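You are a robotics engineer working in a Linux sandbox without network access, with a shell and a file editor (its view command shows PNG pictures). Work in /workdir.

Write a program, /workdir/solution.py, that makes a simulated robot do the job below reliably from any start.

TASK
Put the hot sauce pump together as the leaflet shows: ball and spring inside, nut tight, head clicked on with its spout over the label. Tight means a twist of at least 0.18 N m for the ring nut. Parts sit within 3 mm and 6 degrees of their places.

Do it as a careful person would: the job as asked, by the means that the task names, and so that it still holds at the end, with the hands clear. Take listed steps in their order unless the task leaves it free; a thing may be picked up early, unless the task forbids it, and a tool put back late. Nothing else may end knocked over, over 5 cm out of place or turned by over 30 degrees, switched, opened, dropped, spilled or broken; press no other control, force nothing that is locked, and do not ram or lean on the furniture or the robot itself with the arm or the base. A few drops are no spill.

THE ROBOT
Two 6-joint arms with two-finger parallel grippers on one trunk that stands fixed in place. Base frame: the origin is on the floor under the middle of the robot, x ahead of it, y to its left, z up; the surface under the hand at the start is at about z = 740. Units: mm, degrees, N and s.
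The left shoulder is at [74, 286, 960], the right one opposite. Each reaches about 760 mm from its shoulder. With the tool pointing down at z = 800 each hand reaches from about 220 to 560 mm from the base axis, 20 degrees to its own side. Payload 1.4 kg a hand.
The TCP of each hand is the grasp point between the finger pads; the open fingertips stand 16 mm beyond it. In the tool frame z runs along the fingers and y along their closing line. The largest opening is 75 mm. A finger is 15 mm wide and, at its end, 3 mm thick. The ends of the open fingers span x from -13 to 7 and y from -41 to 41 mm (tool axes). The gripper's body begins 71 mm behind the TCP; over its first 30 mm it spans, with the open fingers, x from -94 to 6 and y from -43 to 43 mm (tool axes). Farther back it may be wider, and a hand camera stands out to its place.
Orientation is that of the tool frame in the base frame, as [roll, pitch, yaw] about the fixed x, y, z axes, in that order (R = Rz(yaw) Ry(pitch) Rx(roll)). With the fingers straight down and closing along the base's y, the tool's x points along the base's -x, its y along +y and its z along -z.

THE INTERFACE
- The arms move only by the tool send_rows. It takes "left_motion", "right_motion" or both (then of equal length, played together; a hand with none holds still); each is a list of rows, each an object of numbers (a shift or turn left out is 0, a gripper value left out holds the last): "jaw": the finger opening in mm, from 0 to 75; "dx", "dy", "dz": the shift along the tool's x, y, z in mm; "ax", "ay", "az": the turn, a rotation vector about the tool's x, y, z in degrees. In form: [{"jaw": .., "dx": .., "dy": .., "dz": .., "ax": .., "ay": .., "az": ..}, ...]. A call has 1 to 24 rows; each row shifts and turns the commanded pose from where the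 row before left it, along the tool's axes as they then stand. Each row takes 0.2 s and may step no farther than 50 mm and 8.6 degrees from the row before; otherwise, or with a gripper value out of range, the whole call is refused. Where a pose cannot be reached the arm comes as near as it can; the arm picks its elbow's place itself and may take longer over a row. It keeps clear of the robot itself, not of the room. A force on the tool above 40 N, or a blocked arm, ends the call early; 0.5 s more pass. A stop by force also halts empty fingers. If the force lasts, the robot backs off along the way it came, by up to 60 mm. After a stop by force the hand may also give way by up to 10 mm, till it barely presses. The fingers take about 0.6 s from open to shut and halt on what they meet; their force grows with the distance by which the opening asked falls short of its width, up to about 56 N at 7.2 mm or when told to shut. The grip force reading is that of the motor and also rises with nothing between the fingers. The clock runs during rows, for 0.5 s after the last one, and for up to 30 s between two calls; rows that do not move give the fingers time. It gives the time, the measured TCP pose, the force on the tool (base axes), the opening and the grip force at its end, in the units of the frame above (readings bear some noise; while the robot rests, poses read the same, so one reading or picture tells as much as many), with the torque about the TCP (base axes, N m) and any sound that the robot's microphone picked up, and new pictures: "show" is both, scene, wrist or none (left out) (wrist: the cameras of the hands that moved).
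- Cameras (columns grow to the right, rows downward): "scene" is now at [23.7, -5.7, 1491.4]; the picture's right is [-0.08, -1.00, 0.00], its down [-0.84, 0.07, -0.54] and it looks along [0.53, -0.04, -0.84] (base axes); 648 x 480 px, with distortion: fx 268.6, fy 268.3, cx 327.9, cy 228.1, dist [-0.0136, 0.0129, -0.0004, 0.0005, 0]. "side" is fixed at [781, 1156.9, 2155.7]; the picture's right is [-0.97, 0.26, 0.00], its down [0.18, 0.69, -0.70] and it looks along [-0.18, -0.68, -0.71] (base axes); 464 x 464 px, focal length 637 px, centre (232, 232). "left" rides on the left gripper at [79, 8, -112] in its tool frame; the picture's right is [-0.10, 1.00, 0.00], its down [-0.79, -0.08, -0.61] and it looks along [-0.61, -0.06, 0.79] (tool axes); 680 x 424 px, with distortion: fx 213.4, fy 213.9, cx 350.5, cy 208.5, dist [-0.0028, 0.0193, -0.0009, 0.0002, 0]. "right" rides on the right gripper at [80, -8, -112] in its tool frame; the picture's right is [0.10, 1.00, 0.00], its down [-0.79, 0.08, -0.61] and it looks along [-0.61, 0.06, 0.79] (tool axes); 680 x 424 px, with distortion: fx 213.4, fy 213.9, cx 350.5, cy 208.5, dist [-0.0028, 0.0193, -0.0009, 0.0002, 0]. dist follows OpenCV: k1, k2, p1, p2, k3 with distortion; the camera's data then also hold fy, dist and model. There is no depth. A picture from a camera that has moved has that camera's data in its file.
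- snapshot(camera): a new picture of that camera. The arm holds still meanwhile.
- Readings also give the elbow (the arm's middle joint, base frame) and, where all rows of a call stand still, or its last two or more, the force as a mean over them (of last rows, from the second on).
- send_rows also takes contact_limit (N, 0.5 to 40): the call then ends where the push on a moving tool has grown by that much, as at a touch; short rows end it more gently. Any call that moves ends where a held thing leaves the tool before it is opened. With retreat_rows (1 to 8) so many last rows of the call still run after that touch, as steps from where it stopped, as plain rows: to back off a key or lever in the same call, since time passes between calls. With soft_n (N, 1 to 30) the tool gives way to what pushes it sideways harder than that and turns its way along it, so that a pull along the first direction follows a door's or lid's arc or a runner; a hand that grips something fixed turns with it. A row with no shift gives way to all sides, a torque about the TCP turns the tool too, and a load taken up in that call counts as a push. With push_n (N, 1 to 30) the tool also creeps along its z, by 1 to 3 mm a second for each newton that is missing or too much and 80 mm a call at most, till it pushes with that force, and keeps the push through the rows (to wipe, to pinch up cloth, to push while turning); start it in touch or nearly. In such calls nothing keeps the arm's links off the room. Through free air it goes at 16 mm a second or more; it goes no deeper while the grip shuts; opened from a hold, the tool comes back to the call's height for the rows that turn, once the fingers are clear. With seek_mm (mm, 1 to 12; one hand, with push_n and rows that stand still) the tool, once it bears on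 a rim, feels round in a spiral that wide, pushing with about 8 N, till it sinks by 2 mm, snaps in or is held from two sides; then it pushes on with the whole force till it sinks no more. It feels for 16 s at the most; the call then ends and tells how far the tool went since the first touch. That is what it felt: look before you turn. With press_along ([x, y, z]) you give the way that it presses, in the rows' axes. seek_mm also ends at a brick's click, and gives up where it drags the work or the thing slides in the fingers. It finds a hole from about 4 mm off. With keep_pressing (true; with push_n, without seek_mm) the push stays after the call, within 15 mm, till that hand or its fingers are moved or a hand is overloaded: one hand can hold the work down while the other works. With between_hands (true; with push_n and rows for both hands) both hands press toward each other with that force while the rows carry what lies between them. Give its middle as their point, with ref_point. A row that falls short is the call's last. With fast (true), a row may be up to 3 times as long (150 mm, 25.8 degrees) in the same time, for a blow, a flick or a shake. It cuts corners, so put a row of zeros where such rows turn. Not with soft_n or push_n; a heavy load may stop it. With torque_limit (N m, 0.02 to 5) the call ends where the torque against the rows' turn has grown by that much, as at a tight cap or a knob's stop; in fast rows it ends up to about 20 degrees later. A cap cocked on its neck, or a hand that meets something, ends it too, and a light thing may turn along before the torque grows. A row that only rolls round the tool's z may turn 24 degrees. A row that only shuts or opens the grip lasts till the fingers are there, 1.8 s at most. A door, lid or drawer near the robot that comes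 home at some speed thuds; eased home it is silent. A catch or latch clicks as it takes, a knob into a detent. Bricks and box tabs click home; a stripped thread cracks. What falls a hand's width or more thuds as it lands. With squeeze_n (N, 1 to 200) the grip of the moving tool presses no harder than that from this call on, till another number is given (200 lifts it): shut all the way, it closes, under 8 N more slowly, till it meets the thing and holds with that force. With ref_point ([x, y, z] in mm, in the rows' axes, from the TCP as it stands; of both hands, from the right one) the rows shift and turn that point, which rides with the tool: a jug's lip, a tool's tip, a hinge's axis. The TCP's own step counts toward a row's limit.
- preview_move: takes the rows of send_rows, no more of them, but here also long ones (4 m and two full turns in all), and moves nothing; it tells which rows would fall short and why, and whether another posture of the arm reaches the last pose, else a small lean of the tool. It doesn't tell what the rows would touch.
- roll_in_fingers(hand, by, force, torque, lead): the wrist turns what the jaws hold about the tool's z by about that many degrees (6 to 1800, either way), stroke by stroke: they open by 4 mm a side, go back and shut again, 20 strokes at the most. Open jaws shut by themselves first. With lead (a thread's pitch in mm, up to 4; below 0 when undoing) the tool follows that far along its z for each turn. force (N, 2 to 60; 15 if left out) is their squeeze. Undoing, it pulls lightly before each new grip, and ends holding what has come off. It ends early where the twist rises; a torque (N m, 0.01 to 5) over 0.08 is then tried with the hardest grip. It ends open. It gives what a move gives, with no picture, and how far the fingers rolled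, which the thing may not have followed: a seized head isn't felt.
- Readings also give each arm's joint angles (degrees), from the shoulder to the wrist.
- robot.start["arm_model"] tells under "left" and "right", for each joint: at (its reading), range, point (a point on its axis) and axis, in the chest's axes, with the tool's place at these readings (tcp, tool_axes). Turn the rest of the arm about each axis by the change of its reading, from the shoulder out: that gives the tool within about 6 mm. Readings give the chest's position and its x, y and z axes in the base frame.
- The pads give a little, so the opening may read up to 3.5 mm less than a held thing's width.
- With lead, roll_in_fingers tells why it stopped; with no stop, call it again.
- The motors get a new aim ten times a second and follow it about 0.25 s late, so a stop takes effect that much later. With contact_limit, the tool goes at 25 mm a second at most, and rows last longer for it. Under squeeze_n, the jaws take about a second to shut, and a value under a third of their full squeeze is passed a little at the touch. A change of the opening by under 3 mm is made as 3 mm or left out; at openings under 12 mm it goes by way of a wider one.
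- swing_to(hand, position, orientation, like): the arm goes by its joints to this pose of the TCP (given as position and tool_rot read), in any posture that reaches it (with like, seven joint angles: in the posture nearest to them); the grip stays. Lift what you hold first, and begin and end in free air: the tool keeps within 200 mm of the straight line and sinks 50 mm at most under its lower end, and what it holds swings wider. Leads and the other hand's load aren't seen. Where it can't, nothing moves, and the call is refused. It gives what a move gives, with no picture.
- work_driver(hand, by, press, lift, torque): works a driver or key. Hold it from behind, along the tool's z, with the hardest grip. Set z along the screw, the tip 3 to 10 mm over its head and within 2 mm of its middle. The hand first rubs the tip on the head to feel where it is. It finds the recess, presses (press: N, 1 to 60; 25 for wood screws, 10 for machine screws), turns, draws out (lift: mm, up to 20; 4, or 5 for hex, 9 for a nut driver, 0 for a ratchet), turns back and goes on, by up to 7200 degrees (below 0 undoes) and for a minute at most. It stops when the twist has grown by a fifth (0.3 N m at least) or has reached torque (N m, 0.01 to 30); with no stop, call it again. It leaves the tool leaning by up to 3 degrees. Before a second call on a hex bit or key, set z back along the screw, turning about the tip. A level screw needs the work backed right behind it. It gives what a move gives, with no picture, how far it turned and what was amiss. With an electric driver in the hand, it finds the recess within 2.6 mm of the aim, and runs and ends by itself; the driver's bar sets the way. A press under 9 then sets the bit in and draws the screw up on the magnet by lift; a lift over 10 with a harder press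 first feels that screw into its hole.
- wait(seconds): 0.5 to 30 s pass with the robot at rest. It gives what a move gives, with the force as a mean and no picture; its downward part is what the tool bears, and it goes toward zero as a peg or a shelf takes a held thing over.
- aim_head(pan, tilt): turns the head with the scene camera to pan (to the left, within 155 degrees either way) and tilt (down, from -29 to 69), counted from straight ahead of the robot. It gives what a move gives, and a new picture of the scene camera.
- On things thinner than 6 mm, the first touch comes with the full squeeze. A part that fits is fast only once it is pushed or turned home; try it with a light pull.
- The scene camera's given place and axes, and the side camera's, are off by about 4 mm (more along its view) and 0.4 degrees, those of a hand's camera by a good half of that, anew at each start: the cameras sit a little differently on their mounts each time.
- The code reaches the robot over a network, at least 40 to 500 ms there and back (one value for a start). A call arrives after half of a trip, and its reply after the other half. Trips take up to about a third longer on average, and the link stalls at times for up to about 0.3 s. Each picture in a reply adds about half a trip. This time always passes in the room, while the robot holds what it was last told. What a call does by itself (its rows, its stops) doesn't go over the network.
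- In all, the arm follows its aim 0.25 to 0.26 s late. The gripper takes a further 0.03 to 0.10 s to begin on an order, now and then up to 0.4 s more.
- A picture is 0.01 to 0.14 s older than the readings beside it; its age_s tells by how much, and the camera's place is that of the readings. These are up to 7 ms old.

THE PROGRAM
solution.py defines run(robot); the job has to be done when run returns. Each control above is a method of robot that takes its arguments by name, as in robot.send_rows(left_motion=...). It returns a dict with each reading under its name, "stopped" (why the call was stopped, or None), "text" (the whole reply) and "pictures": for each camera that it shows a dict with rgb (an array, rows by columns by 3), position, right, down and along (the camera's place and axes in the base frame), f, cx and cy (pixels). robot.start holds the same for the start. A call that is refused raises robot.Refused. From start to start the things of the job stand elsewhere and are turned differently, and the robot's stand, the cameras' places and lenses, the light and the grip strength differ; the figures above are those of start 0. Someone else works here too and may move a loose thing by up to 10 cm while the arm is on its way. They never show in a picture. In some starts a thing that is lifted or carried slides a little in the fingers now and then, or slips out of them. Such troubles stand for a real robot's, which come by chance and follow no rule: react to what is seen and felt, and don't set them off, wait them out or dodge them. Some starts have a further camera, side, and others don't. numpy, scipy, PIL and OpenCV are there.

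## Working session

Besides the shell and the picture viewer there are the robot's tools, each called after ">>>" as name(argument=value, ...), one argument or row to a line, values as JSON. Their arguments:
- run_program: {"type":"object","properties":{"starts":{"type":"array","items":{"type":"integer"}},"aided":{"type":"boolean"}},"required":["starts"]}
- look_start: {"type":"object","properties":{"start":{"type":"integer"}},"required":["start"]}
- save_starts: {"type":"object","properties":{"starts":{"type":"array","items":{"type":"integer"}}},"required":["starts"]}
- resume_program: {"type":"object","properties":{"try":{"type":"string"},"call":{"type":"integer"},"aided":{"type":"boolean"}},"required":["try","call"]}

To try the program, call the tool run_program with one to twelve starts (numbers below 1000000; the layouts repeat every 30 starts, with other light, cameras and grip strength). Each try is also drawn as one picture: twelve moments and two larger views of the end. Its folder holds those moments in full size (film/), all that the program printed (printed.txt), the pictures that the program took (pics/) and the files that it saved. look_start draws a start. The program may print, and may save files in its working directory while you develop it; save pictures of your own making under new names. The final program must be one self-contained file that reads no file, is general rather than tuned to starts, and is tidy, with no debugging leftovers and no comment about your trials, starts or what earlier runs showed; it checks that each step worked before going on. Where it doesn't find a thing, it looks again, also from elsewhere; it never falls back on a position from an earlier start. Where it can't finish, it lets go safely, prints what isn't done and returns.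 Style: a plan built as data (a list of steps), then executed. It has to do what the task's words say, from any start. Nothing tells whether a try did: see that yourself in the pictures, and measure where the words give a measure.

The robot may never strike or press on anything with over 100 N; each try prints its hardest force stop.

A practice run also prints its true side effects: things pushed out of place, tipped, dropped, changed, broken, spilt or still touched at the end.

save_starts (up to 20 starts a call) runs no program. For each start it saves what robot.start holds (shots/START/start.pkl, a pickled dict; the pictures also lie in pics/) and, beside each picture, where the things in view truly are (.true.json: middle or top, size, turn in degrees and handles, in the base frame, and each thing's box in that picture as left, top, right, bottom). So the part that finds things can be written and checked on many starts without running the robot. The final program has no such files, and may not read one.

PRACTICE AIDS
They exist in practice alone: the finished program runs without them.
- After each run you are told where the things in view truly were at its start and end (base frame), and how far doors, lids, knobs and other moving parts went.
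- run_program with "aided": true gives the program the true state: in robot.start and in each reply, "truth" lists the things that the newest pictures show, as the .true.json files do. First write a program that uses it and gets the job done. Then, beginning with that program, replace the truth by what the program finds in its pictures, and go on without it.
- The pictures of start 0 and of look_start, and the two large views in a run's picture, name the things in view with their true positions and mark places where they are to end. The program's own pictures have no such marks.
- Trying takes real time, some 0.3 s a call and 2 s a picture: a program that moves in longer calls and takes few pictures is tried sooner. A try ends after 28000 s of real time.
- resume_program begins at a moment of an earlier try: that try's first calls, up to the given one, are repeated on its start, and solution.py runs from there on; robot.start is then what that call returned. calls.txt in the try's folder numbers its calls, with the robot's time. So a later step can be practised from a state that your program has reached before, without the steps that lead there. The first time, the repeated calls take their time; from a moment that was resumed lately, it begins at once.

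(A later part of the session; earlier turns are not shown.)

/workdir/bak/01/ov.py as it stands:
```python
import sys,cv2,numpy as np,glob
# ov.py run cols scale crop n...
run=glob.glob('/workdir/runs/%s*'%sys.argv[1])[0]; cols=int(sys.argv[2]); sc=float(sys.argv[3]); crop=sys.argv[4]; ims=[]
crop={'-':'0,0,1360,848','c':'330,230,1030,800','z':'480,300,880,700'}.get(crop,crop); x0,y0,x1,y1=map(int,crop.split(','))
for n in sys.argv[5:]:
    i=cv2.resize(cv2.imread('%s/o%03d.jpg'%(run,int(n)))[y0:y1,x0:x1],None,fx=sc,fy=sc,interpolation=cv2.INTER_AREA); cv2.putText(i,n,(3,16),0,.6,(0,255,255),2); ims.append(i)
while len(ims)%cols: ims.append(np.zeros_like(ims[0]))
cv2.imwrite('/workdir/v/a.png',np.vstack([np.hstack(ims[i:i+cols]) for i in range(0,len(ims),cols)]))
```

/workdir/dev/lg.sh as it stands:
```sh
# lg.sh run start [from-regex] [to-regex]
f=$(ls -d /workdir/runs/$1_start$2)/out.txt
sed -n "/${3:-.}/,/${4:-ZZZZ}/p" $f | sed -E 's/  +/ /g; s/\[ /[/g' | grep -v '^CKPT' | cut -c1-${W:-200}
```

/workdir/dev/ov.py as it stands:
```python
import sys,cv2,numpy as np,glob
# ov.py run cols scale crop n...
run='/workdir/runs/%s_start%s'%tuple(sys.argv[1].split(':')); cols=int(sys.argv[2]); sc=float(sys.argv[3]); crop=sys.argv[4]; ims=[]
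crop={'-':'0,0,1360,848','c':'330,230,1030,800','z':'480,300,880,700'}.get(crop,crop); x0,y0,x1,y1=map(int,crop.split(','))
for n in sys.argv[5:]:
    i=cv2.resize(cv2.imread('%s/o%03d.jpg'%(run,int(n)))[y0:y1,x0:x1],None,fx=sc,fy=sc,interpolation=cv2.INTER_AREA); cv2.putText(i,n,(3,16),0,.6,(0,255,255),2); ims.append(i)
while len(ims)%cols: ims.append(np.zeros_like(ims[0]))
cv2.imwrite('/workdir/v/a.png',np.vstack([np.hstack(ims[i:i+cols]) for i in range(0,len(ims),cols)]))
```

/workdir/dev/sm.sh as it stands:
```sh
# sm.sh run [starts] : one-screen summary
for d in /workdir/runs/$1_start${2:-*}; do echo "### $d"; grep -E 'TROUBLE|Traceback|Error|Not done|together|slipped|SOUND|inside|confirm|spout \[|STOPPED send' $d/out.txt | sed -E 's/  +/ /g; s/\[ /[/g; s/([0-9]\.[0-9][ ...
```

```bash
cd /workdir; ls runs | grep 027; W=200 bash dev/sm.sh 027; df -h /workdir | tail -1; du -sh runs
```

```text
027_start38
027_start39
027_start41
027_start44
027_start46
027_start48
027_start50
027_start54
027_start55
027_start59
027_start62
027_start67
### /workdir/runs/027_start38
### /workdir/runs/027_start39
 !! TROUBLE the collar is not where it was @ give_lost < expect < close_on < pick < relay
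 STOPPED send_rows stopped in row 10 (left hand): the held thing left the tool; the commanded pose is now the measured one
 !! TROUBLE the left arm stopped: stopped in row 10 (left hand): the held thing left the tool; the commanded pose is now the measured one @ play < ease < settle < lift < pick
 !! TROUBLE the lid has slid in the fingers @ inspect < insert < install < fit < carry_out < carry_out
 STOPPED send_rows stopped in row 8 (left hand): the force on the tool passed its limit at 40 N (the readings are from after the stop); the commanded pose is now the measured one
 !! TROUBLE the left arm stopped: stopped in row 8 (left hand): the force on the tool passed its limit at 40 N (the readings are from after the stop); the commanded pose is now the measured one @ play
 STOPPED send_rows stopped in row 4 (left hand): the force on the tool passed its limit at 42 N (the readings are from after the stop); the commanded pose is now the measured one
 !! TROUBLE the left arm stopped: stopped in row 4 (left hand): the force on the tool passed its limit at 42 N (the readings are from after the stop); the commanded pose is now the measured one @ play
 STOPPED send_rows stopped in row 4 (left hand): the force on the tool passed its limit at 41 N (the readings are from after the stop); the commanded pose is now the measured one
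 !! TROUBLE the left arm stopped: stopped in row 4 (left hand): the force on the tool passed its limit at 41 N (the readings are from after the stop); the commanded pose is now the measured one @ play
 STOPPED send_rows stopped in row 7 (left hand): the force on the tool passed its limit at 44 N (the readings are from after the stop); the commanded pose is now the measured one
 !! TROUBLE the left arm stopped: stopped in row 7 (left hand): the force on the tool passed its limit at 44 N (the readings are from after the stop); the commanded pose is now the measured one @ play
 STOPPED send_rows stopped in row 7 (left hand): the force on the tool passed its limit at 43 N (the readings are from after the stop); the commanded pose is now the measured one
 !! TROUBLE the left arm stopped: stopped in row 7 (left hand): the force on the tool passed its limit at 43 N (the readings are from after the stop); the commanded pose is now the measured one @ play
Not done: put the lid on the jar; put the barrel into the lid; drop the ball into the barrel; put the spring into the barrel; put the plunger into the barrel; set the ring nut on the neck; tighten the
 STOPPED send_rows stopped in row 7 (left hand): the force on the tool passed its limit at 43 N (the readings are from after the stop); the commanded pose is now the measured one
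 !! TROUBLE the left arm stopped: stopped in row 7 (left hand): the force on the tool passed its limit at 43 N (the readings are from after the stop); the commanded pose is now the measured one @ play
 STOPPED send_rows stopped in row 3 (left hand): the force on the tool passed its limit at 40 N (the readings are from after the stop); the commanded pose is now the measured one
 !! TROUBLE the left arm stopped: stopped in row 3 (left hand): the force on the tool passed its limit at 40 N (the readings are from after the stop); the commanded pose is now the measured one @ play
 STOPPED send_rows stopped in row 7 (left hand): the force on the tool passed its limit at 43 N (the readings are from after the stop); the commanded pose is now the measured one
 !! TROUBLE the left arm stopped: stopped in row 7 (left hand): the force on the tool passed its limit at 43 N (the readings are from after the stop); the commanded pose is now the measured one @ play
 STOPPED send_rows stopped in row 4 (left hand): the force on the tool passed its limit at 42 N (the readings are from after the stop); the commanded pose is now the measured one
 !! TROUBLE the left arm stopped: stopped in row 4 (left hand): the force on the tool passed its limit at 42 N (the readings are from after the stop); the commanded pose is now the measured one @ play
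 STOPPED send_rows stopped in row 7 (left hand): the force on the tool passed its limit at 42 N (the readings are from after the stop); the commanded pose is now the measured one
 !! TROUBLE the left arm stopped: stopped in row 7 (left hand): the force on the tool passed its limit at 42 N (the readings are from after the stop); the commanded pose is now the measured one @ play
 STOPPED send_rows stopped in row 7 (left hand): the force on the tool passed its limit at 43 N (the readings are from after the stop); the commanded pose is now the measured one
 !! TROUBLE the left arm stopped: stopped in row 7 (left hand): the force on the tool passed its limit at 43 N (the readings are from after the stop); the commanded pose is now the measured one @ play
### /workdir/runs/027_start41
 [105 349s] confirm lid True 0.75 [0.41 1.34 2.97 0.17 0.18 -0.04]
 [131 446s] confirm barrel True 0.74 [0.53 0.85 0.83 0.69 -0.67 0. ]
 [151 517s] inside ball 0.66 87.72
 [151 517s] confirm ball True None [0.55 0.81 -0. 0. 0.03 0.18]
 !! TROUBLE the spring is not where it was @ give_lost < expect < close_on < pick < relay
 [228 784s] inside spring 0.54 78.62
 [228 784s] confirm spring True None [-0.81 -0.51 0. 0.01 0.01 0.17]
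 [253 881s] confirm plunger True 0.54 [-0.72 -0.15 -0.61 -0.15 0.61 -0.1 ]
 [275 966s] confirm nut True 0.29 [0.02 -0.02 0. 0.02 -0.02 -0. ]
 [346 1298s] confirm collar True 0.82 [-0.71 -0.67 2.01 0.88 -0.52 0.01]
 !! TROUBLE the head does not go in @ insert < install < fit < carry_out < carry_out < run
 SOUND ['heard: snap']
 [486 1853s] spout [-0.36 0.04 0. 0.08 0.7 -0.56] [1.43 0.49 65.05]
The pump is together.
### /workdir/runs/027_start44
### /workdir/runs/027_start46
 [119 391s] confirm lid True 0.72 [1.12 1.01 0.86 0.01 0.28 0.08]
 [145 487s] confirm barrel True 0.77 [0.27 1.09 0.78 0.85 -0.47 0.01]
 SOUND ['heard: thud']
 [166 562s] inside ball 0.62 80.49
 [166 562s] confirm ball True None [0.84 0.82 0. 0.02 -0.02 -0.07]
 [193 655s] inside spring 0.64 87.11
 [193 655s] confirm spring True None [-0.49 -0.49 0. -0.07 -0.03 -0.29]
 [219 746s] confirm plunger True 0.58 [0.21 -0.68 0.26 0.39 -0.53 0.26]
 [240 826s] confirm nut True 0.39 [-0.25 -0.23 0.54 -0.47 1.01 -0.03]
 [317 1200s] confirm collar True 0.85 [-0.25 -0.62 2.7 1.23 -0.45 0.02]
 !! TROUBLE the head does not go in @ insert < install < fit < carry_out < carry_out < run
 !! TROUBLE the head does not go in @ insert < install < fit < carry_out < carry_out < run
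 SOUND ['heard: snap']
 [537 2081s] spout [0.89 -0.3 0. -0.63 -1.74 2.5 ] [-0.7 -0.23 67.58]
The pump is together.
### /workdir/runs/027_start48
### /workdir/runs/027_start50
### /workdir/runs/027_start54
### /workdir/runs/027_start55
### /workdir/runs/027_start59
 !! TROUBLE the fingers did not close on the ball @ close_on < pick < relay < fetch_jar < carry_out
 !! TROUBLE the ball is not where it was @ give_lost < expect < close_on < pick < relay
 STOPPED send_rows stopped in row 4 (left hand): the arm was blocked; the commanded pose is now the measured one
 !! TROUBLE the left arm stopped: stopped in row 4 (left hand): the arm was blocked; the commanded pose is now the measured one @ play < ease < drag_jar < fetch_jar < carry_out
 !! TROUBLE the jar is not where it was @ give_lost < close_on < drag_jar < fetch_jar < carry_out
 !! TROUBLE the jar is not where it was @ give_lost < expect < close_on < drag_jar < fetch_jar
 !! TROUBLE the jar is not where it was @ give_lost < expect < close_on < drag_jar < fetch_jar
Not done: bring the jar within reach; put the lid on the jar; put the barrel into the lid; drop the ball into the barrel; put the spring into the barrel; put the plunger into the barrel; set the ring 
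### /workdir/runs/027_start62
 [70 230s] confirm lid True 0.68 [-0.83 -1.75 1.94 0.08 0.71 0.44]
 [94 321s] confirm barrel True 0.75 [0.78 -0.46 0.59 -0.4 -0.7 -0.01]
 [136 453s] inside ball 0.68 76.65
 [136 453s] confirm ball True None [-0.77 -0.63 -0. -0.03 -0.02 -0.61]
 [183 604s] inside spring 0.68 75.03
 [183 604s] confirm spring True None [-0.58 0.22 -0. -0.02 -0.02 -0.59]
 [226 746s] confirm plunger True 0.49 [-0.24 -0.02 -1.22 0.34 -0.03 0.01]
 [272 894s] confirm nut True 0.29 [-0.22 -0.02 0. -0. -0.01 0. ]
 [342 1241s] confirm collar True 0.84 [-1.34 0.69 2.2 0.03 -1.2 0.01]
 SOUND ['heard: snap']
 [370 1327s] spout [-0.84 0.41 0. 0.83 1.66 0.76] [-0.68 0.91 67.43]
The pump is together.
### /workdir/runs/027_start67
 !! TROUBLE the jar is not where it was @ give_lost < close_on < drag_jar < fetch_jar < carry_out
 [157 500s] confirm lid True 0.51 [0.59 -0.89 5.21 -2.39 1.12 -0.49]
 !! TROUBLE the lid does not sit right @ confirm < fit < carry_out < carry_out < run < run
 [182 576s] confirm lid True 0.63 [0.68 0.84 4.35 -0.34 1. 0.35]
 [206 664s] confirm barrel True 0.74 [0.45 0.82 0.69 0.9 -0.31 0.02]
 SOUND ['heard: thud']
 [229 739s] inside ball 0.65 98.55
 [229 739s] confirm ball True None [-0.77 0.46 -0. -0.01 -0.02 -0.37]
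 [254 823s] inside spring 0.68 90.40
 [254 823s] confirm spring True None [0.85 -0.6 -0. 0.05 -0.04 -0.18]
 [280 919s] confirm plunger True 0.67 [-0.73 -0.71 -0.85 -0.16 0.61 -0.07]
 [322 1061s] confirm nut True 0.32 [-0.26 0.14 0. 0. -0.04 0. ]
 [404 1592s] confirm collar True 0.81 [-0.14 0.26 2.32 -0.72 -0. -0.01]
 STOPPED send_rows stopped in row 3 (left hand): it sank and bears again, or is held from two sides; the commanded pose is now the measured one
 SOUND ['heard: snap']
 [476 1879s] spout [-2.14 -2.12 0. -4.54 3.87 -9.36] [-2.42 0.34 69.91]
 [492 1922s] spout [-1.52 -0.54 0. -1.05 3.02 0.46] [-3.37 1.06 67.83]
The pump is together.
/dev/vda        252G  9.4G   72G  12% /
6.9G	runs
```

```bash
cd /workdir && for s in 54 44 38 50 55 48; do echo $s; ls runs/027_start$s | head -5; cat runs/027_start$s/printed.txt 2>/dev/null | tail -3;  tail -3 runs/027_start$s/out.txt 2>/dev/null; done; W=220 bash dev/lg.sh 027 39 "=====" | head -150
```

```text
54
o001.jpg
o002.jpg
o003.jpg
o004.jpg
o005.jpg
  [26 71s] found head [(438 201 740 m0.74 s0.69)]
  [26 71s] found collar [(613 206 739 m0.65 s0.62), (601 211 751 m0.63 s0.45 L), (615 203 751 m0.63 s0.45 L), (605 199 751 m0.59 s0.35 L)]
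  [26 71s] found barrel [(341 -269 754 m0.63 s0.75), (440 -297 754 m0.58 s0.28 L), (338 -298 739 m0.54 s0.26), (413 -401 754 m0.57 s0.25 L), (625 -386 754 m0.57 s0.20 L), (562 -351 740 m0.57 s0.11), (595 -369 740 m0.50 s0.10)]
44
o001.jpg
o002.jpg
o003.jpg
o004.jpg
o005.jpg
  [26 68s] found head [(548 315 739 m0.69 s0.73)]
  [26 68s] found collar [(381 306 740 m0.64 s0.74), (375 312 751 m0.61 s0.41 L), (367 309 752 m0.63 s0.38 L), (382 304 751 m0.63 s0.38 L)]
  [26 68s] found barrel [(548 -394 739 m0.67 s0.73), (376 -183 740 m0.58 s0.23), (442 -366 740 m0.60 s0.16), (362 -135 754 m0.47 s0.19 L), (389 -239 754 m0.46 s0.19 L), (442 -409 754 m0.45 s0.19 L), (382 -396 740 m0.68 s0.08)]
38
o001.jpg
o002.jpg
o003.jpg
o004.jpg
o005.jpg
  [26 74s] found head [(675 102 739 m0.54 s0.82), (676 102 739 m0.36 s0.53), (675 102 739 m0.40 s0.42)]
  [26 74s] found collar [(665 -32 739 m0.60 s0.67), (662 -27 751 m0.52 s0.44 L), (660 -44 751 m0.54 s0.42 L), (657 -31 751 m0.54 s0.41 L)]
  [26 74s] found barrel [(520 -317 739 m0.52 s0.72), (394 -480 740 m0.70 s0.13), (583 -291 740 m0.55 s0.16), (643 -326 754 m0.36 s0.19 L), (549 -274 754 m0.35 s0.16 L), (535 -594 740 m0.65 s0.07), (420 -519 754 m0.35 s0.10 L)]
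50
o001.jpg
o002.jpg
o003.jpg
o004.jpg
o005.jpg
  [22 49s] found head [(677 282 740 m0.67 s0.64), (678 282 739 m0.44 s0.38), (688 210 740 m0.45 s0.27)]
  [22 49s] found collar [(428 104 740 m0.66 s0.74), (431 102 751 m0.63 s0.43 L), (425 112 751 m0.62 s0.43 L), (417 106 751 m0.63 s0.40 L)]
  [22 49s] found barrel [(413 -23 740 m0.61 s0.78), (341 -551 754 m0.50 s0.41 L), (237 -552 754 m0.50 s0.28 L), (625 -195 740 m0.53 s0.17), (394 -105 740 m0.62 s0.12), (412 -267 740 m0.53 s0.14), (404 -216 754 m0.45 s0.14 L)]
55
o001.jpg
o002.jpg
o003.jpg
o004.jpg
o005.jpg
  [32 92s] found head [(611 364 740 m0.74 s0.76), (611 364 739 m0.49 s0.42)]
  [32 92s] found collar [(437 246 739 m0.73 s0.68), (433 253 751 m0.74 s0.38 L), (430 239 751 m0.74 s0.37 L), (434 242 751 m0.70 s0.33 L)]
  [32 92s] found barrel [(543 -284 739 m0.61 s0.72), (751 65 754 m0.46 s0.26 L), (238 550 754 m0.40 s0.25 L), (691 30 740 m0.54 s0.17), (544 -213 740 m0.65 s0.14), (654 10 754 m0.47 s0.17 L), (499 -12 740 m0.58 s0.11)]
48
o001.jpg
o002.jpg
o003.jpg
o004.jpg
o005.jpg
  [26 66s] found head [(391 259 740 m0.80 s0.73)]
  [26 66s] found collar [(487 173 739 m0.79 s0.59), (476 174 751 m0.73 s0.48 L), (482 179 751 m0.75 s0.42 L), (486 166 751 m0.75 s0.39 L)]
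  [26 66s] found barrel [(621 -53 739 m0.65 s0.72), (621 -105 754 m0.40 s0.30 L), (379 -390 740 m0.59 s0.17), (361 -51 740 m0.46 s0.20), (571 -375 740 m0.64 s0.14), (344 -113 754 m0.45 s0.17 L), (371 -9 754 m0.44 s0.17 L)]
===== find the parts
 pic 1 l 
 pic 2 l 
 pic 3 l 
 pic 4 l 
 pic 5 l 
 pic 6 l 
 pic 7 r 
 pic 8 r 
 pic 9 r 
 pic 10 r 
 pic 11 r 
 pic 12 r 
 [22 50s] found lid [(418 -9 740 m0.60 s0.72), (403 12 740 m0.46 s0.29), (418 9 740 m0.46 s0.26), (415 24 740 m0.48 s0.19)]
 [22 50s] found board [(459 -344 739 m0.85 s0.64), (460 -344 739 m0.85 s0.51), (463 -357 740 m0.61 s0.26), (460 -357 740 m0.61 s0.26)]
 [22 50s] found jar [(504 -178 739 m0.53 s0.67)]
 [22 50s] label vote -0.5197527845089491
 [22 50s] found nut [(455 -498 740 m0.88 s0.71)]
 [22 50s] found head [(582 132 740 m0.66 s0.76)]
 [22 50s] found collar [(388 -115 739 m0.55 s0.53), (392 -115 751 m0.54 s0.39 L), (378 -116 751 m0.54 s0.38 L), (383 -135 752 m0.52 s0.35 L)]
 pic 13 l jar 0.60
 pic 14 l lid 0.71 board 0.67 jar 0.60
 pic 15 r board 0.73 jar 0.60
 pic 16 r lid 0.71 jar 0.69
 [32 91s] found collar [(388 -114 739 m0.59 s0.82), (394 -122 751 m0.56 s0.50 L), (391 -135 751 m0.56 s0.50 L), (381 -118 752 m0.55 s0.34 L)]
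 [32 91s] found barrel [(361 -149 739 m0.51 s0.74), (553 -393 740 m0.63 s0.20), (621 -477 754 m0.42 s0.22 L), (530 -387 754 m0.41 s0.21 L), (331 -267 740 m0.58 s0.15), (317 -216 754 m0.39 s0.17 L), (415 -546 740 m0.57 s0
 [32 91s] found plunger [(555 -396 739 m0.55 s0.64), (553 -397 753 m0.49 s0.30 L), (330 -268 739 m0.43 s0.28), (208 250 753 m0.51 s0.21 L), (212 305 753 m0.49 s0.19 L), (208 249 740 m0.38 s0.19), (415 -549 740 m0.52 s0.1
 [32 91s] found spring [(330 -268 740 m0.65 s0.69), (331 -265 751 m0.69 s0.33 L), (338 -251 751 m0.65 s0.28 L), (415 -552 739 m0.60 s0.28), (337 -288 751 m0.69 s0.25 L)]
 [32 91s] found ball [(416 -552 739 m0.77 s0.70), (205 312 740 m0.54 s0.27)]
 TRUTH lid [411, 2] z[740, 770] yaw-81.0 tilt0
 | board [470, -330] z[740, 784] yaw-90.0 tilt0
 | jar [505, -163] z[740, 853] yaw-100.0 tilt0
 | leaflet [719, -160] z[740, 1005] yaw-88.0 tilt0
 | nut [469, -484] z[740, 761] yaw-170.0 tilt0
 | head [614, 141] z[740, 769] yaw77.0 tilt0
 | collar [386, -103] z[740, 754] yaw105.0 tilt0
 | barrel [360, -136] z[740, 844] yaw30.0 tilt0
 | plunger [566, -375] z[740, 821] yaw18.0 tilt0
 | spring [337, -259] z[740, 780] yaw-141.0 tilt0
 | ball [436, -538] z[740, 754] yaw-11.0 tilt0 cpu 53
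 FOUND lid [416. -9.] | board [461. -344.] | jar [506. -178.] | leaflet [616. -189.] | nut [454. -499.] | head [582. 133.] | collar [388. -114.] | barrel [361. -148.] | plunger [556. -396.] | spring [330. -268.] | ball [
===== bring the jar within reach
 [32 91s] jar path [[506.3067792293834, -178.3083103032528], [311.3067792293834, -58.308310303252796]] ['lid', 'collar', 'barrel']
 [32 91s] relay lid left 13.924191101565118 [340. 120.] 0.0
 pic 17 l lid 0.72 jar 0.59 collar 0.88
 pic 18 l lid 0.68 jar 0.60 collar 0.85
 pic 19 l lid 0.68 collar 0.84
 [40 117s] pick miss [1.33 0.62 -1.42]
 [42 120s] grip 41.1 52.1
 pic 20 l lid 0.74 jar 0.58 collar 0.85
 after pick lid [407, 5] z[766, 800] yaw-82.0 tilt1
 pic 21 l lid 0.70 collar 0.84 barrel 0.67
 pic 22 l lid 0.70 barrel 0.64
 pic 23 l lid 0.71 barrel 0.66
 [48 140s] set down [0.86 1.56 2.72 0.06 -0.16 0.13]
 pic 24 l lid 0.72 barrel 0.66
 [49 142s] set down [0.49 1.62 2.37 0.14 -0. 0.09]
 pic 25 l lid 0.73 barrel 0.69
 after set_down lid [331, 129] z[740, 770] yaw-148.0 tilt0
 [52 149s] jar path [[508.7163047825798, -180.7933212965975], [313.7163047825798, -75.7933212965975]] ['collar', 'barrel']
 [52 149s] relay collar right 20.21798732520976 [310. -450.] 10.0
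 shifted jar 0.00->0.65 [6.03 1.07 -3.86 -0.17 -0.53 1.7 ]
 pic 26 r jar 0.65 head 0.71 collar 0.20 barrel 0.63
 pic 27 r jar 0.61 head 0.72 collar 0.10 barrel 0.66
 pic 28 r jar 0.62 head 0.71 collar 0.09 barrel 0.55
 !! TROUBLE the collar is not where it was @ give_lost < expect < close_on < pick < relay
 after pick collar [296, -89] z[740, 754] yaw111.0 tilt0
bring the jar within reach: the collar is not where it was
 recover; truth: lid [331, 129] z[740, 770] yaw-148.0 tilt0 | jar [505, -163] z[740, 853] yaw-100.0 tilt0 | nut [469, -484] z[740, 761] yaw-170.0 tilt0 | head [614, 141] z[740, 769] yaw77.0 tilt0 | collar [296, -89] z[74
 pic 29 r jar 0.71 head 0.78 barrel 0.62
 [65 185s] jar path [[504.82481618573325, -181.09589816340852], [309.82481618573325, -46.09589816340852]] ['lid', 'barrel']
 [65 185s] relay lid left 12.51302656569433 [340. 180.] 0.0
 pic 30 l lid 0.74 barrel 0.68
 pic 31 l lid 0.72 barrel 0.71
 pic 32 l lid 0.67 barrel 0.70
 [73 212s] pick miss [-2.06 0.4 -2.18]
 pic 33 l lid 0.68 barrel 0.64
 [74 216s] pick miss [-0.32 0.54 0.12]
 [76 219s] grip 41.1 52.1
 STOPPED send_rows stopped in row 10 (left hand): the held thing left the tool; the commanded pose is now the measured one
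 !! TROUBLE the left arm stopped: stopped in row 10 (left hand): the held thing left the tool; the commanded pose is now the measured one @ play < ease < settle < lift < pick
 after pick lid [333, 127] z[740, 770] yaw-148.0 tilt0
bring the jar within reach: the left arm stopped: stopped in row 10 (left hand): the held thing left the tool; the commanded pose is now the measured one
 recover; truth: lid [333, 127] z[740, 770] yaw-148.0 tilt0 | jar [505, -163] z[740, 853] yaw-100.0 tilt0 | nut [469, -484] z[740, 761] yaw-170.0 tilt0 | head [614, 141] z[740, 769] yaw77.0 tilt0 | collar [296, -89] z[74
 pic 34 l barrel 0.65
 [82 231s] jar path [[506.19081977853654, -185.0022711805617], [311.19081977853654, -50.002271180561706]] ['barrel']
 [82 231s] relay barrel right 14.606888956127097 [340. 120.] 20.000000000000004
 pic 35 r board 0.63 jar 0.58 barrel 0.75 plunger 0.64
 pic 36 r board 0.63 jar 0.60 barrel 0.73 plunger 0.58
 pic 37 r board 0.60 jar 0.60 barrel 0.68
 [90 257s] pick miss [-5.26 -1.1 0.14]
 pic 38 r board 0.62 jar 0.56 barrel 0.71
 [91 261s] pick miss [-3.57 -0.51 0.18]
 pic 39 r board 0.61 jar 0.57 barrel 0.66
 [92 266s] pick miss [-1.77 0.22 0.31]
 [94 270s] grip 37.8 36.2
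 pic 40 r board 0.64 jar 0.54 barrel 0.64 plunger 0.55
 after pick barrel [358, -136] z[772, 876] yaw30.0 tilt0
 pic 41 r head 0.72 barrel 0.72
 shifted barrel 0.00->0.53 [-0.81 0.4 -2.63 -0.79 0.41 -0.98]
 pic 42 r head 0.73 barrel 0.53
 pic 43 r head 0.75 barrel 0.48
 [100 289s] set down [-1.63 -4.44 3.3 -1.19 0.61 0.05]
 shifted barrel 0.00->0.63 [0.67 0.97 5.94 -1.19 -0.67 0.8 ]
 pic 44 r head 0.73 barrel 0.63
 [101 292s] set down [5.24 5.5 1.03 2.01 -1.13 -1.18]
 pic 45 r head 0.76 barrel 0.71
 after set_down barrel [332, 130] z[740, 844] yaw50.0 tilt0
 [104 299s] jar path [[506.4371608844835, -178.69504407541575], [311.4371608844835, -58.69504407541575]] []
 [104 299s] drag right 5.185377513848689 [-9.37 -73.5 110. ] 0.0 [311.44 -58.7 ]
 pic 46 r jar 0.68
 pic 47 r jar 0.59
 pic 48 r jar 0.50
 [110 318s] pick miss [-0.59 -0.54 -0.35]
 [112 321s] grip 3.9 51.3
 [113 324s] dragged [-12.87 7.7 0.1 0.5 1.96 2.4 ] [-5.06 3.23 2. ] [10.3, -4.3, -0.3]
 [114 327s] dragged [-2.37 0.78 -1.16 -0.31 -0.16 1.59] [-7.63 4.77 2. ] [10.6, -2.7, -0.8]
 [115 330s] dragged [1.1 0.6 -1.19 -0.25 -0.79 1.19] [-8.11 4.92 2. ] [9.3, -3.4, 0.3]
 [116 333s] dragged [-1.33 -0.96 -1.79 -0.54 -0.15 1.39] [-7.89 5.04 2. ] [8.5, -2.4, 0.1]
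 [117 336s] dragged [1.62 -3.09 -2.58 -0.81 -0.56 0.99] [-8.15 4.85 2. ] [9.0, -2.1, 0.0]
 [118 339s] dragged [1.5 -2.31 -2.28 -0.56 -0.12 0.79] [-7.83 4.23 2. ] [8.2, -1.9, -0.3]
 [119 341s] dragged [1.64 -1.93 -2.36 -0.47 -0.17 0.69] [-7.53 3.77 2. ] [7.4, -1.2, 0.3]
 pic 49 r jar 0.67
 after drag_jar jar [310, -51] z[740, 853] yaw-101.0 tilt0
 [123 351s] jar path [[314.1180579670196, -57.891473602875585], [314.1180579670196, -57.891473602875585]] []
 TRUTH jar [310, -51] z[740, 853] yaw-101.0 tilt0 cpu 16
===== put the lid on the jar
 pic 50 l head 0.84 barrel 0.70
 pic 51 l jar 0.80 barrel 0.80
 pic 52 l jar 0.63 barrel 0.77 spring 0.59
 pic 53 l jar 0.87 barrel 0.76
 pic 54 r head 0.80 barrel 0.57
 [135 387s] found lid [(342 119 740 m0.66 s0.70), (363 118 740 m0.46 s0.28), (349 111 740 m0.47 s0.21), (355 114 740 m0.46 s0.21)]
 [135 387s] fit lid left 23.766573283732292 20.0
 shifted barrel 0.24->0.72 [-2.41 4.79 -2.73 0.73 0.75 -1.9 ]
 pic 55 l lid 0.85 jar 0.68 barrel 0.72
 pic 56 l lid 0.73 jar 0.65 barrel 0.65
 pic 57 l lid 0.72 barrel 0.60
 [144 417s] pick miss [-0.43 0.07 -2.12]
 pic 58 l lid 0.71 barrel 0.60
 [145 421s] pick miss [-0.42 0.02 -1.22]
 [147 424s] grip 41.1 51.8
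 pic 59 l lid 0.50 jar 0.67
 after pick lid [336, 124] z[831, 864] yaw-149.0 tilt1
 shifted lid 0.45->0.53 [0.76 3.61 -4.3 0.43 -0.09 -0.02]
 pic 60 l lid 0.45 jar 0.54
 shifted spring 0.34->0.67 [10.79 5.25 -1.94 -0.53 0.55 -1.37]
 pic 61 l lid 0.43 jar 0.60 barrel 0.09 spring 0.67
 [153 447s] brought 138 [11.88 59. 3.69 12.06 -0.6 2.9 ]
 shifted lid 0.21->0.54 [-0.22 -5.46 0.88 4.36 -1.68 -1.09]
```

```bash
cd /workdir && free -m; cat /sys/fs/cgroup/memory.max 2>/dev/null; W=200 bash dev/lg.sh 027 59 "TRUTH" | head -190
```

```text
               total        used        free      shared  buff/cache   available
Mem:            3984         361        2895          13         964        3622
Swap:              0           0           0
 TRUTH lid [617, 185] z[740, 770] yaw2.0 tilt0
 | board [570, -130] z[740, 784] yaw-90.0 tilt0
 | jar [719, -1] z[740, 853] yaw6.0 tilt0
 | leaflet [910, 121] z[740, 1005] yaw-94.0 tilt0
 | nut [609, -277] z[740, 761] yaw68.0 tilt0
 | head [371, 199] z[740, 769] yaw-134.0 tilt0
 | collar [507, 229] z[740, 754] yaw-32.0 tilt0
 | barrel [480, 173] z[740, 844] yaw28.0 tilt0
 | plunger [446, -226] z[740, 821] yaw-24.0 tilt0
 | spring [439, -138] z[740, 780] yaw149.0 tilt0
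 | ball [713, 108] z[740, 754] yaw-132.0 tilt0 cpu 54
 FOUND lid [608. 195.] | board [566. -122.] | jar [716. 11.] | leaflet [844. 141.] | nut [608. -270.] | head [393. 177.] | collar [497. 238.] | barrel [474. 182.] | plunger [443. -222.] | spring [435.
===== bring the jar within reach
 [26 70s] jar path [[716.2813266980684, 10.98597136423761], [716.2813266980684, 70.98597136423761], [281.28132669806837, 70.98597136423761]] ['lid', 'head', 'barrel', 'ball']
 [26 70s] relay lid left 18.96949928404254 [400. 330.] 29.999999999999993
 pic 17 l lid 0.61 board 0.48 jar 0.65 barrel 0.55 ball 0.44
 pic 18 l lid 0.58 board 0.47 jar 0.67 barrel 0.65 ball 0.58
 pic 19 l lid 0.58 board 0.45 jar 0.66 ball 0.48
 [34 96s] pick miss [-1.66 0.14 -2.25]
 pic 20 l lid 0.58 board 0.46 jar 0.60 ball 0.47
 [35 100s] pick miss [-1.19 2.05 -1.52]
 [37 104s] grip 41.0 58.6
 pic 21 l lid 0.65 board 0.46 jar 0.64
 after pick lid [612, 184] z[764, 797] yaw2.0 tilt1
 pic 22 l lid 0.72 head 0.66 collar 0.61 barrel 0.54
 pic 23 l lid 0.63 head 0.67 collar 0.60 barrel 0.48
 pic 24 l lid 0.65 head 0.64 collar 0.62 barrel 0.49
 [43 126s] set down [0.01 0.52 3.07 0.76 0.15 -0.31]
 pic 25 l lid 0.62 head 0.62 collar 0.60 barrel 0.45
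 [44 130s] set down [0.9 0.18 1.32 0.46 -0.27 -0.05]
 pic 26 l lid 0.62 head 0.70 collar 0.74 barrel 0.56
 after set_down lid [409, 322] z[740, 770] yaw29.0 tilt0
 [47 137s] jar path [[719.1927361158131, 5.272810872589338], [719.1927361158131, 65.27281087258933], [299.1927361158131, 65.27281087258933]] ['head', 'barrel', 'ball']
 [47 137s] relay head left 16.21850633020733 [340. 210.] 20.0
 pic 27 l lid 0.59 head 0.72 barrel 0.32 spring 0.38
 pic 28 l lid 0.57 head 0.73 barrel 0.22 spring 0.47
 pic 29 l lid 0.63 head 0.67 barrel 0.31 spring 0.38
 [53 156s] pick miss [-3.3 -2.52 -1.15]
 pic 30 l lid 0.66 head 0.67 barrel 0.26 spring 0.42
 [54 161s] pick miss [-1.03 -2.07 -0.8 ]
 [56 164s] grip 36.4 59.0
 pic 31 l lid 0.55 head 0.75 collar 0.70 spring 0.41
 after pick head [370, 201] z[772, 805] yaw-133.0 tilt2
 pic 32 l lid 0.59 head 0.75 collar 0.69
 pic 33 l lid 0.60 head 0.62 collar 0.79
 pic 34 l lid 0.59 head 0.66 collar 0.80
 [62 182s] set down [0.8 -0.31 0.4 -0.09 -0.04 -0.07]
 pic 35 l lid 0.59 head 0.70 barrel 0.41
 after set_down head [329, 240] z[740, 769] yaw-150.0 tilt0
 [65 189s] jar path [[718.6606645678303, 6.2915701636967585], [718.6606645678303, 66.29157016369676], [298.6606645678303, 66.29157016369676]] ['barrel', 'ball']
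 [65 189s] relay barrel left 13.289458435980148 [280. -90.] 9.999999999999998
 pic 36 l collar 0.84 barrel 0.74 ball 0.65
 pic 37 l collar 0.86 barrel 0.71 spring 0.43 ball 0.56
 pic 38 l collar 0.84 barrel 0.64 spring 0.44 ball 0.57
 [71 209s] pick miss [0.36 0.84 0.09]
 [73 213s] grip 37.1 34.8
 pic 39 l collar 0.85 barrel 0.57 ball 0.62
 after pick barrel [477, 174] z[770, 875] yaw28.0 tilt1
 pic 40 l board 0.50 barrel 0.59 spring 0.46
 pic 41 l board 0.50 barrel 0.60 spring 0.47
 pic 42 l board 0.50 barrel 0.61 spring 0.44
 [79 233s] set down [-1.17 1.03 3.28 0.25 0.06 -0.05]
 pic 43 l board 0.50 barrel 0.60 spring 0.50
 [80 236s] set down [-1.33 0.76 3.35 0.07 -0.07 -0.06]
 pic 44 l board 0.52 barrel 0.70 spring 0.41
 after set_down barrel [286, -92] z[740, 844] yaw-15.0 tilt0
 [83 243s] jar path [[718.5070409252012, 6.0248819653617645], [718.5070409252012, 66.02488196536177], [298.5070409252012, 66.02488196536177]] ['ball']
 [83 243s] relay ball left 30.28058069226376 [340. -300.] 50.0
 pic 45 l board 0.49 jar 0.56 ball 0.40
 shifted jar 0.50->0.61 [0.23 3.59 -0.28 -0.03 0.13 -0.02]
 pic 46 l board 0.63 jar 0.61 ball 0.57
 pic 47 l board 0.58 jar 0.57 ball 0.60
 [90 266s] pick miss [1.86 -5.24 0.84]
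 shifted jar 0.51->0.59 [-0.2 3.81 -0.58 -0.5 0.5 -0.62]
 pic 48 l board 0.58 jar 0.59 ball 0.60
 [91 271s] pick miss [1.7 -4.44 0.95]
 pic 49 l board 0.57 jar 0.56 ball 0.51
 [92 276s] pick miss [-1.16 -4.75 0.75]
 shifted jar 0.50->0.60 [-0.22 4.04 0.09 -0.58 0.14 -0.63]
 pic 50 l board 0.60 jar 0.60 ball 0.59
 [93 280s] pick miss [0.76 -4.59 0.8 ]
 pic 51 l board 0.60 jar 0.58 ball 0.52
 [94 284s] pick miss [-0.84 -4.42 1.14]
 pic 52 l board 0.56 jar 0.58 ball 0.58
 [95 289s] pick miss [-1.27 -4.37 1.04]
 [97 294s] grip 0.0 45.5
 !! TROUBLE the fingers did not close on the ball @ close_on < pick < relay < fetch_jar < carry_out
 after pick ball [798, 30] z[736, 758] yaw-63.0 tilt85
bring the jar within reach: the fingers did not close on the ball
 recover; truth: lid [409, 322] z[740, 770] yaw29.0 tilt0 | jar [719, -1] z[740, 853] yaw6.0 tilt0 | nut [609, -277] z[740, 761] yaw68.0 tilt0 | head [329, 240] z[740, 769] yaw-150.0 tilt0 | collar [5
 shifted jar 0.49->0.64 [-0.12 3.59 1.08 -0.36 -0.45 -0.18]
 pic 53 l board 0.62 jar 0.64 ball 0.06
 [102 303s] jar path [[714.8518134465895, 8.404383421399809], [714.8518134465895, 68.40438342139981], [294.8518134465895, 68.40438342139981]] ['ball']
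 [102 303s] relay ball left 31.137435572703694 [340. -300.] 50.0
 shifted jar 0.42->0.54 [-0.1 3.65 0.79 -0.32 -0.18 -0.18]
 pic 54 l board 0.49 jar 0.54 ball 0.09
 pic 55 l board 0.60 jar 0.63 ball 0.08
 pic 56 l board 0.52 jar 0.39 ball 0.04
 !! TROUBLE the ball is not where it was @ give_lost < expect < close_on < pick < relay
 after pick ball [798, 30] z[736, 758] yaw-63.0 tilt85
bring the jar within reach: the ball is not where it was
 recover; truth: lid [409, 322] z[740, 770] yaw29.0 tilt0 | jar [719, -1] z[740, 853] yaw6.0 tilt0 | nut [609, -277] z[740, 761] yaw68.0 tilt0 | head [329, 240] z[740, 769] yaw-150.0 tilt0 | collar [5
 pic 57 l board 0.42 jar 0.39
 [112 325s] jar path [[714.4438791480214, 7.300964465939159], [714.4438791480214, 67.30096446593916], [294.44387914802144, 67.30096446593916]] []
 [112 325s] drag left 15.634523766011343 [13.59 73.5 104.17] 65.0 [714.44 67.3 ]
 pic 58 l jar 0.56
 pic 59 l jar 0.49
 pic 60 l jar 0.47
 [118 343s] pick miss [-7.67 -0.72 -0.43]
 pic 61 l jar 0.49
 [119 348s] pick miss [1.73 1.7 0.42]
 [121 351s] grip 4.0 58.9
 [122 354s] dragged [-0.31 15.82 -0.18 0.15 1.2 1.01] [0.07 6. 2. ] [4.3, -10.6, -3.1]
 [123 356s] dragged [-2.31 9.07 0.2 -0.33 1.03 0.71] [0.01 9.16 2. ] [3.5, -12.4, -1.8]
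 STOPPED send_rows stopped in row 4 (left hand): the arm was blocked; the commanded pose is now the measured one
 !! TROUBLE the left arm stopped: stopped in row 4 (left hand): the arm was blocked; the commanded pose is now the measured one @ play < ease < drag_jar < fetch_jar < carry_out
 after drag_jar jar [718, 40] z[740, 853] yaw5.0 tilt0
bring the jar within reach: the left arm stopped: stopped in row 4 (left hand): the arm was blocked; the commanded pose is now the measured one
 recover; truth: lid [409, 322] z[740, 770] yaw29.0 tilt0 | jar [718, 40] z[740, 853] yaw5.0 tilt0 | nut [609, -277] z[740, 761] yaw68.0 tilt0 | head [329, 240] z[740, 769] yaw-150.0 tilt0 | collar [5
 shifted jar 0.57->0.65 [-19.11 2.08 0.67 0.52 3.75 0.35]
 pic 62 l jar 0.57
 [129 368s] jar path [[712.596190605341, 51.780202183573394], [712.596190605341, 66.7802021835734], [292.596190605341, 66.7802021835734]] []
 [129 368s] drag left 24.093420540524505 [-7.32 73.5 105.5 ] 55.0 [397.6 63.03]
 pic 63 l jar 0.42
 pic 64 l jar 0.44
 pic 65 l jar 0.56
 [135 384s] pick miss [-4.44 4.5 -0.44]
 pic 66 l jar 0.00
 [136 388s] pick miss [-8.48 -0.88 -3.08]
 !! TROUBLE the jar is not where it was @ give_lost < close_on < drag_jar < fetch_jar < carry_out
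 after drag_jar jar [718, 40] z[740, 853] yaw5.0 tilt0
bring the jar within reach: the jar is not where it was
 recover; truth: lid [409, 322] z[740, 770] yaw29.0 tilt0 | jar [718, 40] z[740, 853] yaw5.0 tilt0 | nut [609, -277] z[740, 761] yaw68.0 tilt0 | head [329, 240] z[740, 769] yaw-150.0 tilt0 | collar [5
 pic 67 l 
 pic 68 l lid 0.62 collar 0.84
 pic 69 l board 0.53
 pic 70 l board 0.55 plunger 0.66 spring 0.58
 pic 71 r board 0.69 nut 0.81
 pic 72 r lid 0.75 head 0.88 collar 0.74
 [148 422s] found jar [(713 51 739 m0.26 s0.36), (715 60 740 m0.20 s0.15), (829 0 740 m0.18 s0.15), (715 87 740 m0.18 s0.12)]
 pic 73 l board 0.53
 pic 74 l board 0.53 plunger 0.68 spring 0.59
 pic 75 l board 0.52 spring 0.55
 pic 76 r board 0.68 nut 0.83
 [157 454s] found jar [(714 52 739 m0.27 s0.48), (743 40 739 m0.19 s0.21)]
 [157 454s] label vote 0.2827395088248039
 [157 454s] jar path [[714.9480687999426, 53.16325000658825], [714.9480687999426, 68.16325000658824], [294.9480687999426, 68.16325000658824]] []
 [157 454s] drag left 24.127355963317566 [3.38 73.5 105.5 ] 55.0 [399.95 64.41]
 pic 77 l jar 0.35
 pic 78 l jar 0.00
 pic 79 l jar 0.44
 pic 80 l jar 0.32
 pic 81 l jar 0.35
 pic 82 l jar 0.36
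 !! TROUBLE the jar is not where it was @ give_lost < expect < close_on < drag_jar < fetch_jar
 after drag_jar jar [718, 40] z[740, 853] yaw5.0 tilt0
bring the jar within reach: the jar is not where it was
 recover; truth: lid [409, 322] z[740, 770] yaw29.0 tilt0 | jar [718, 40] z[740, 853] yaw5.0 tilt0 | nut [609, -277] z[740, 761] yaw68.0 tilt0 | head [329, 240] z[740, 769] yaw-150.0 tilt0 | collar [5
 pic 83 l 
 pic 84 l lid 0.62 collar 0.84
 pic 85 l board 0.51
 pic 86 l board 0.55 plunger 0.66 spring 0.55
 pic 87 r board 0.70 nut 0.82
 pic 88 r lid 0.74 head 0.86 collar 0.72
 [180 523s] found jar [(713 51 739 m0.25 s0.49), (790 -99 740 m0.18 s0.19), (715 60 740 m0.20 s0.16), (715 87 740 m0.18 s0.11)]
 pic 89 l board 0.54
 pic 90 l board 0.55 plunger 0.65 spring 0.58
 pic 91 l board 0.52 barrel 0.48 spring 0.57
 pic 92 r board 0.69 nut 0.85
 [189 556s] found jar [(713 52 739 m0.28 s0.49), (739 39 739 m0.22 s0.22)]
 [189 556s] label vote 0.2954424913795348
 [189 556s] jar path [[714.5971499845167, 53.305306473743734], [714.5971499845167, 68.30530647374374], [294.5971499845167, 68.30530647374374]] []
 [189 556s] drag left 24.1493215981412 [3.38 73.5 105.5 ] 55.0 [399.6 64.56]
 pic 93 l jar 0.36
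 pic 94 l jar 0.00
 pic 95 l jar 0.38
 pic 96 l jar 0.00
 pic 97 l jar 0.37
 pic 98 l jar 0.52
 [200 595s] pick miss [0.7 3.04 -1.42]
 [202 598s] grip 4.0 59.4
 [203 601s] dragged [-9.56 -2.57 -3.48 -0.45 2.29 -1.4 ] [-6. 0.2 2. ] [11.1, -3.8, -3.6]
 [204 604s] dragged [-9.11 -5.13 -6.21 -0.47 2.32 -1.97] [-7.91 -0.32 2. ] [12.0, -1.3, -2.7]
 [205 608s] dragged [-11.12 1.67 -13.19 -0.47 3.14 -0.55] [-9.73 -1.34 2. ] [10.0, -0.4, -1.9]
 [206 611s] dragged [-3.5 1.74 -13.06 -0.44 1.65 -0.83] [-11.96 -1.01 2. ] [6.9, -0.7, 2.5]
 [207 614s] dragged [-2.54 1.26 -12.6 -0.55 1.56 -0.55] [-12.66 -0.66 2. ] [6.5, -0.7, 4.4]
 [208 617s] dragged [-3.9 1.92 -13.08 -0.54 1.68 -0.39] [-13.16 -0.41 2. ] [7.4, -0.9, 4.3]
 [209 620s] dragged [-3.78 2.72 -12.31 -0.57 1.76 0.19] [-13.94 -0.03 2. ] [8.0, -1.3, 4.7]
 [210 622s] dragged [-3.61 2.27 -12.16 -0.68 1.72 0.11] [-14.7 0.52 2. ] [8.9, -2.0, 6.3]
 pic 99 l lid 0.64 jar 0.00 collar 0.67 spring 0.44
```

View /workdir/runs/027_start59/film.png

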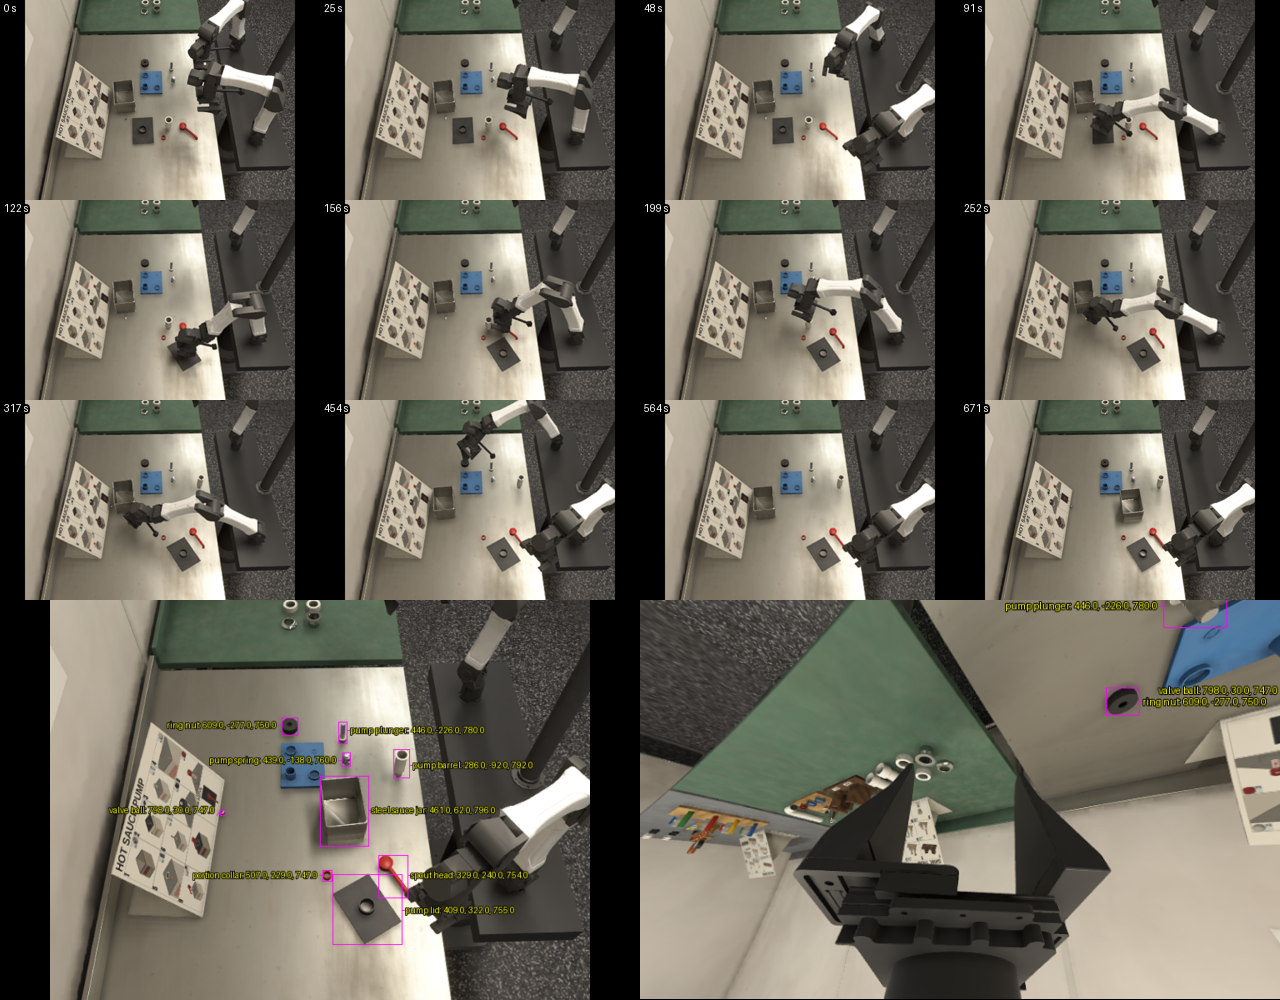

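```bash
cd /workdir && python dev/ov.py 027:59 3 0.47 - 45 47 52 58 61 62 63 65 66 77 78 99
```

```text
(no output)
```

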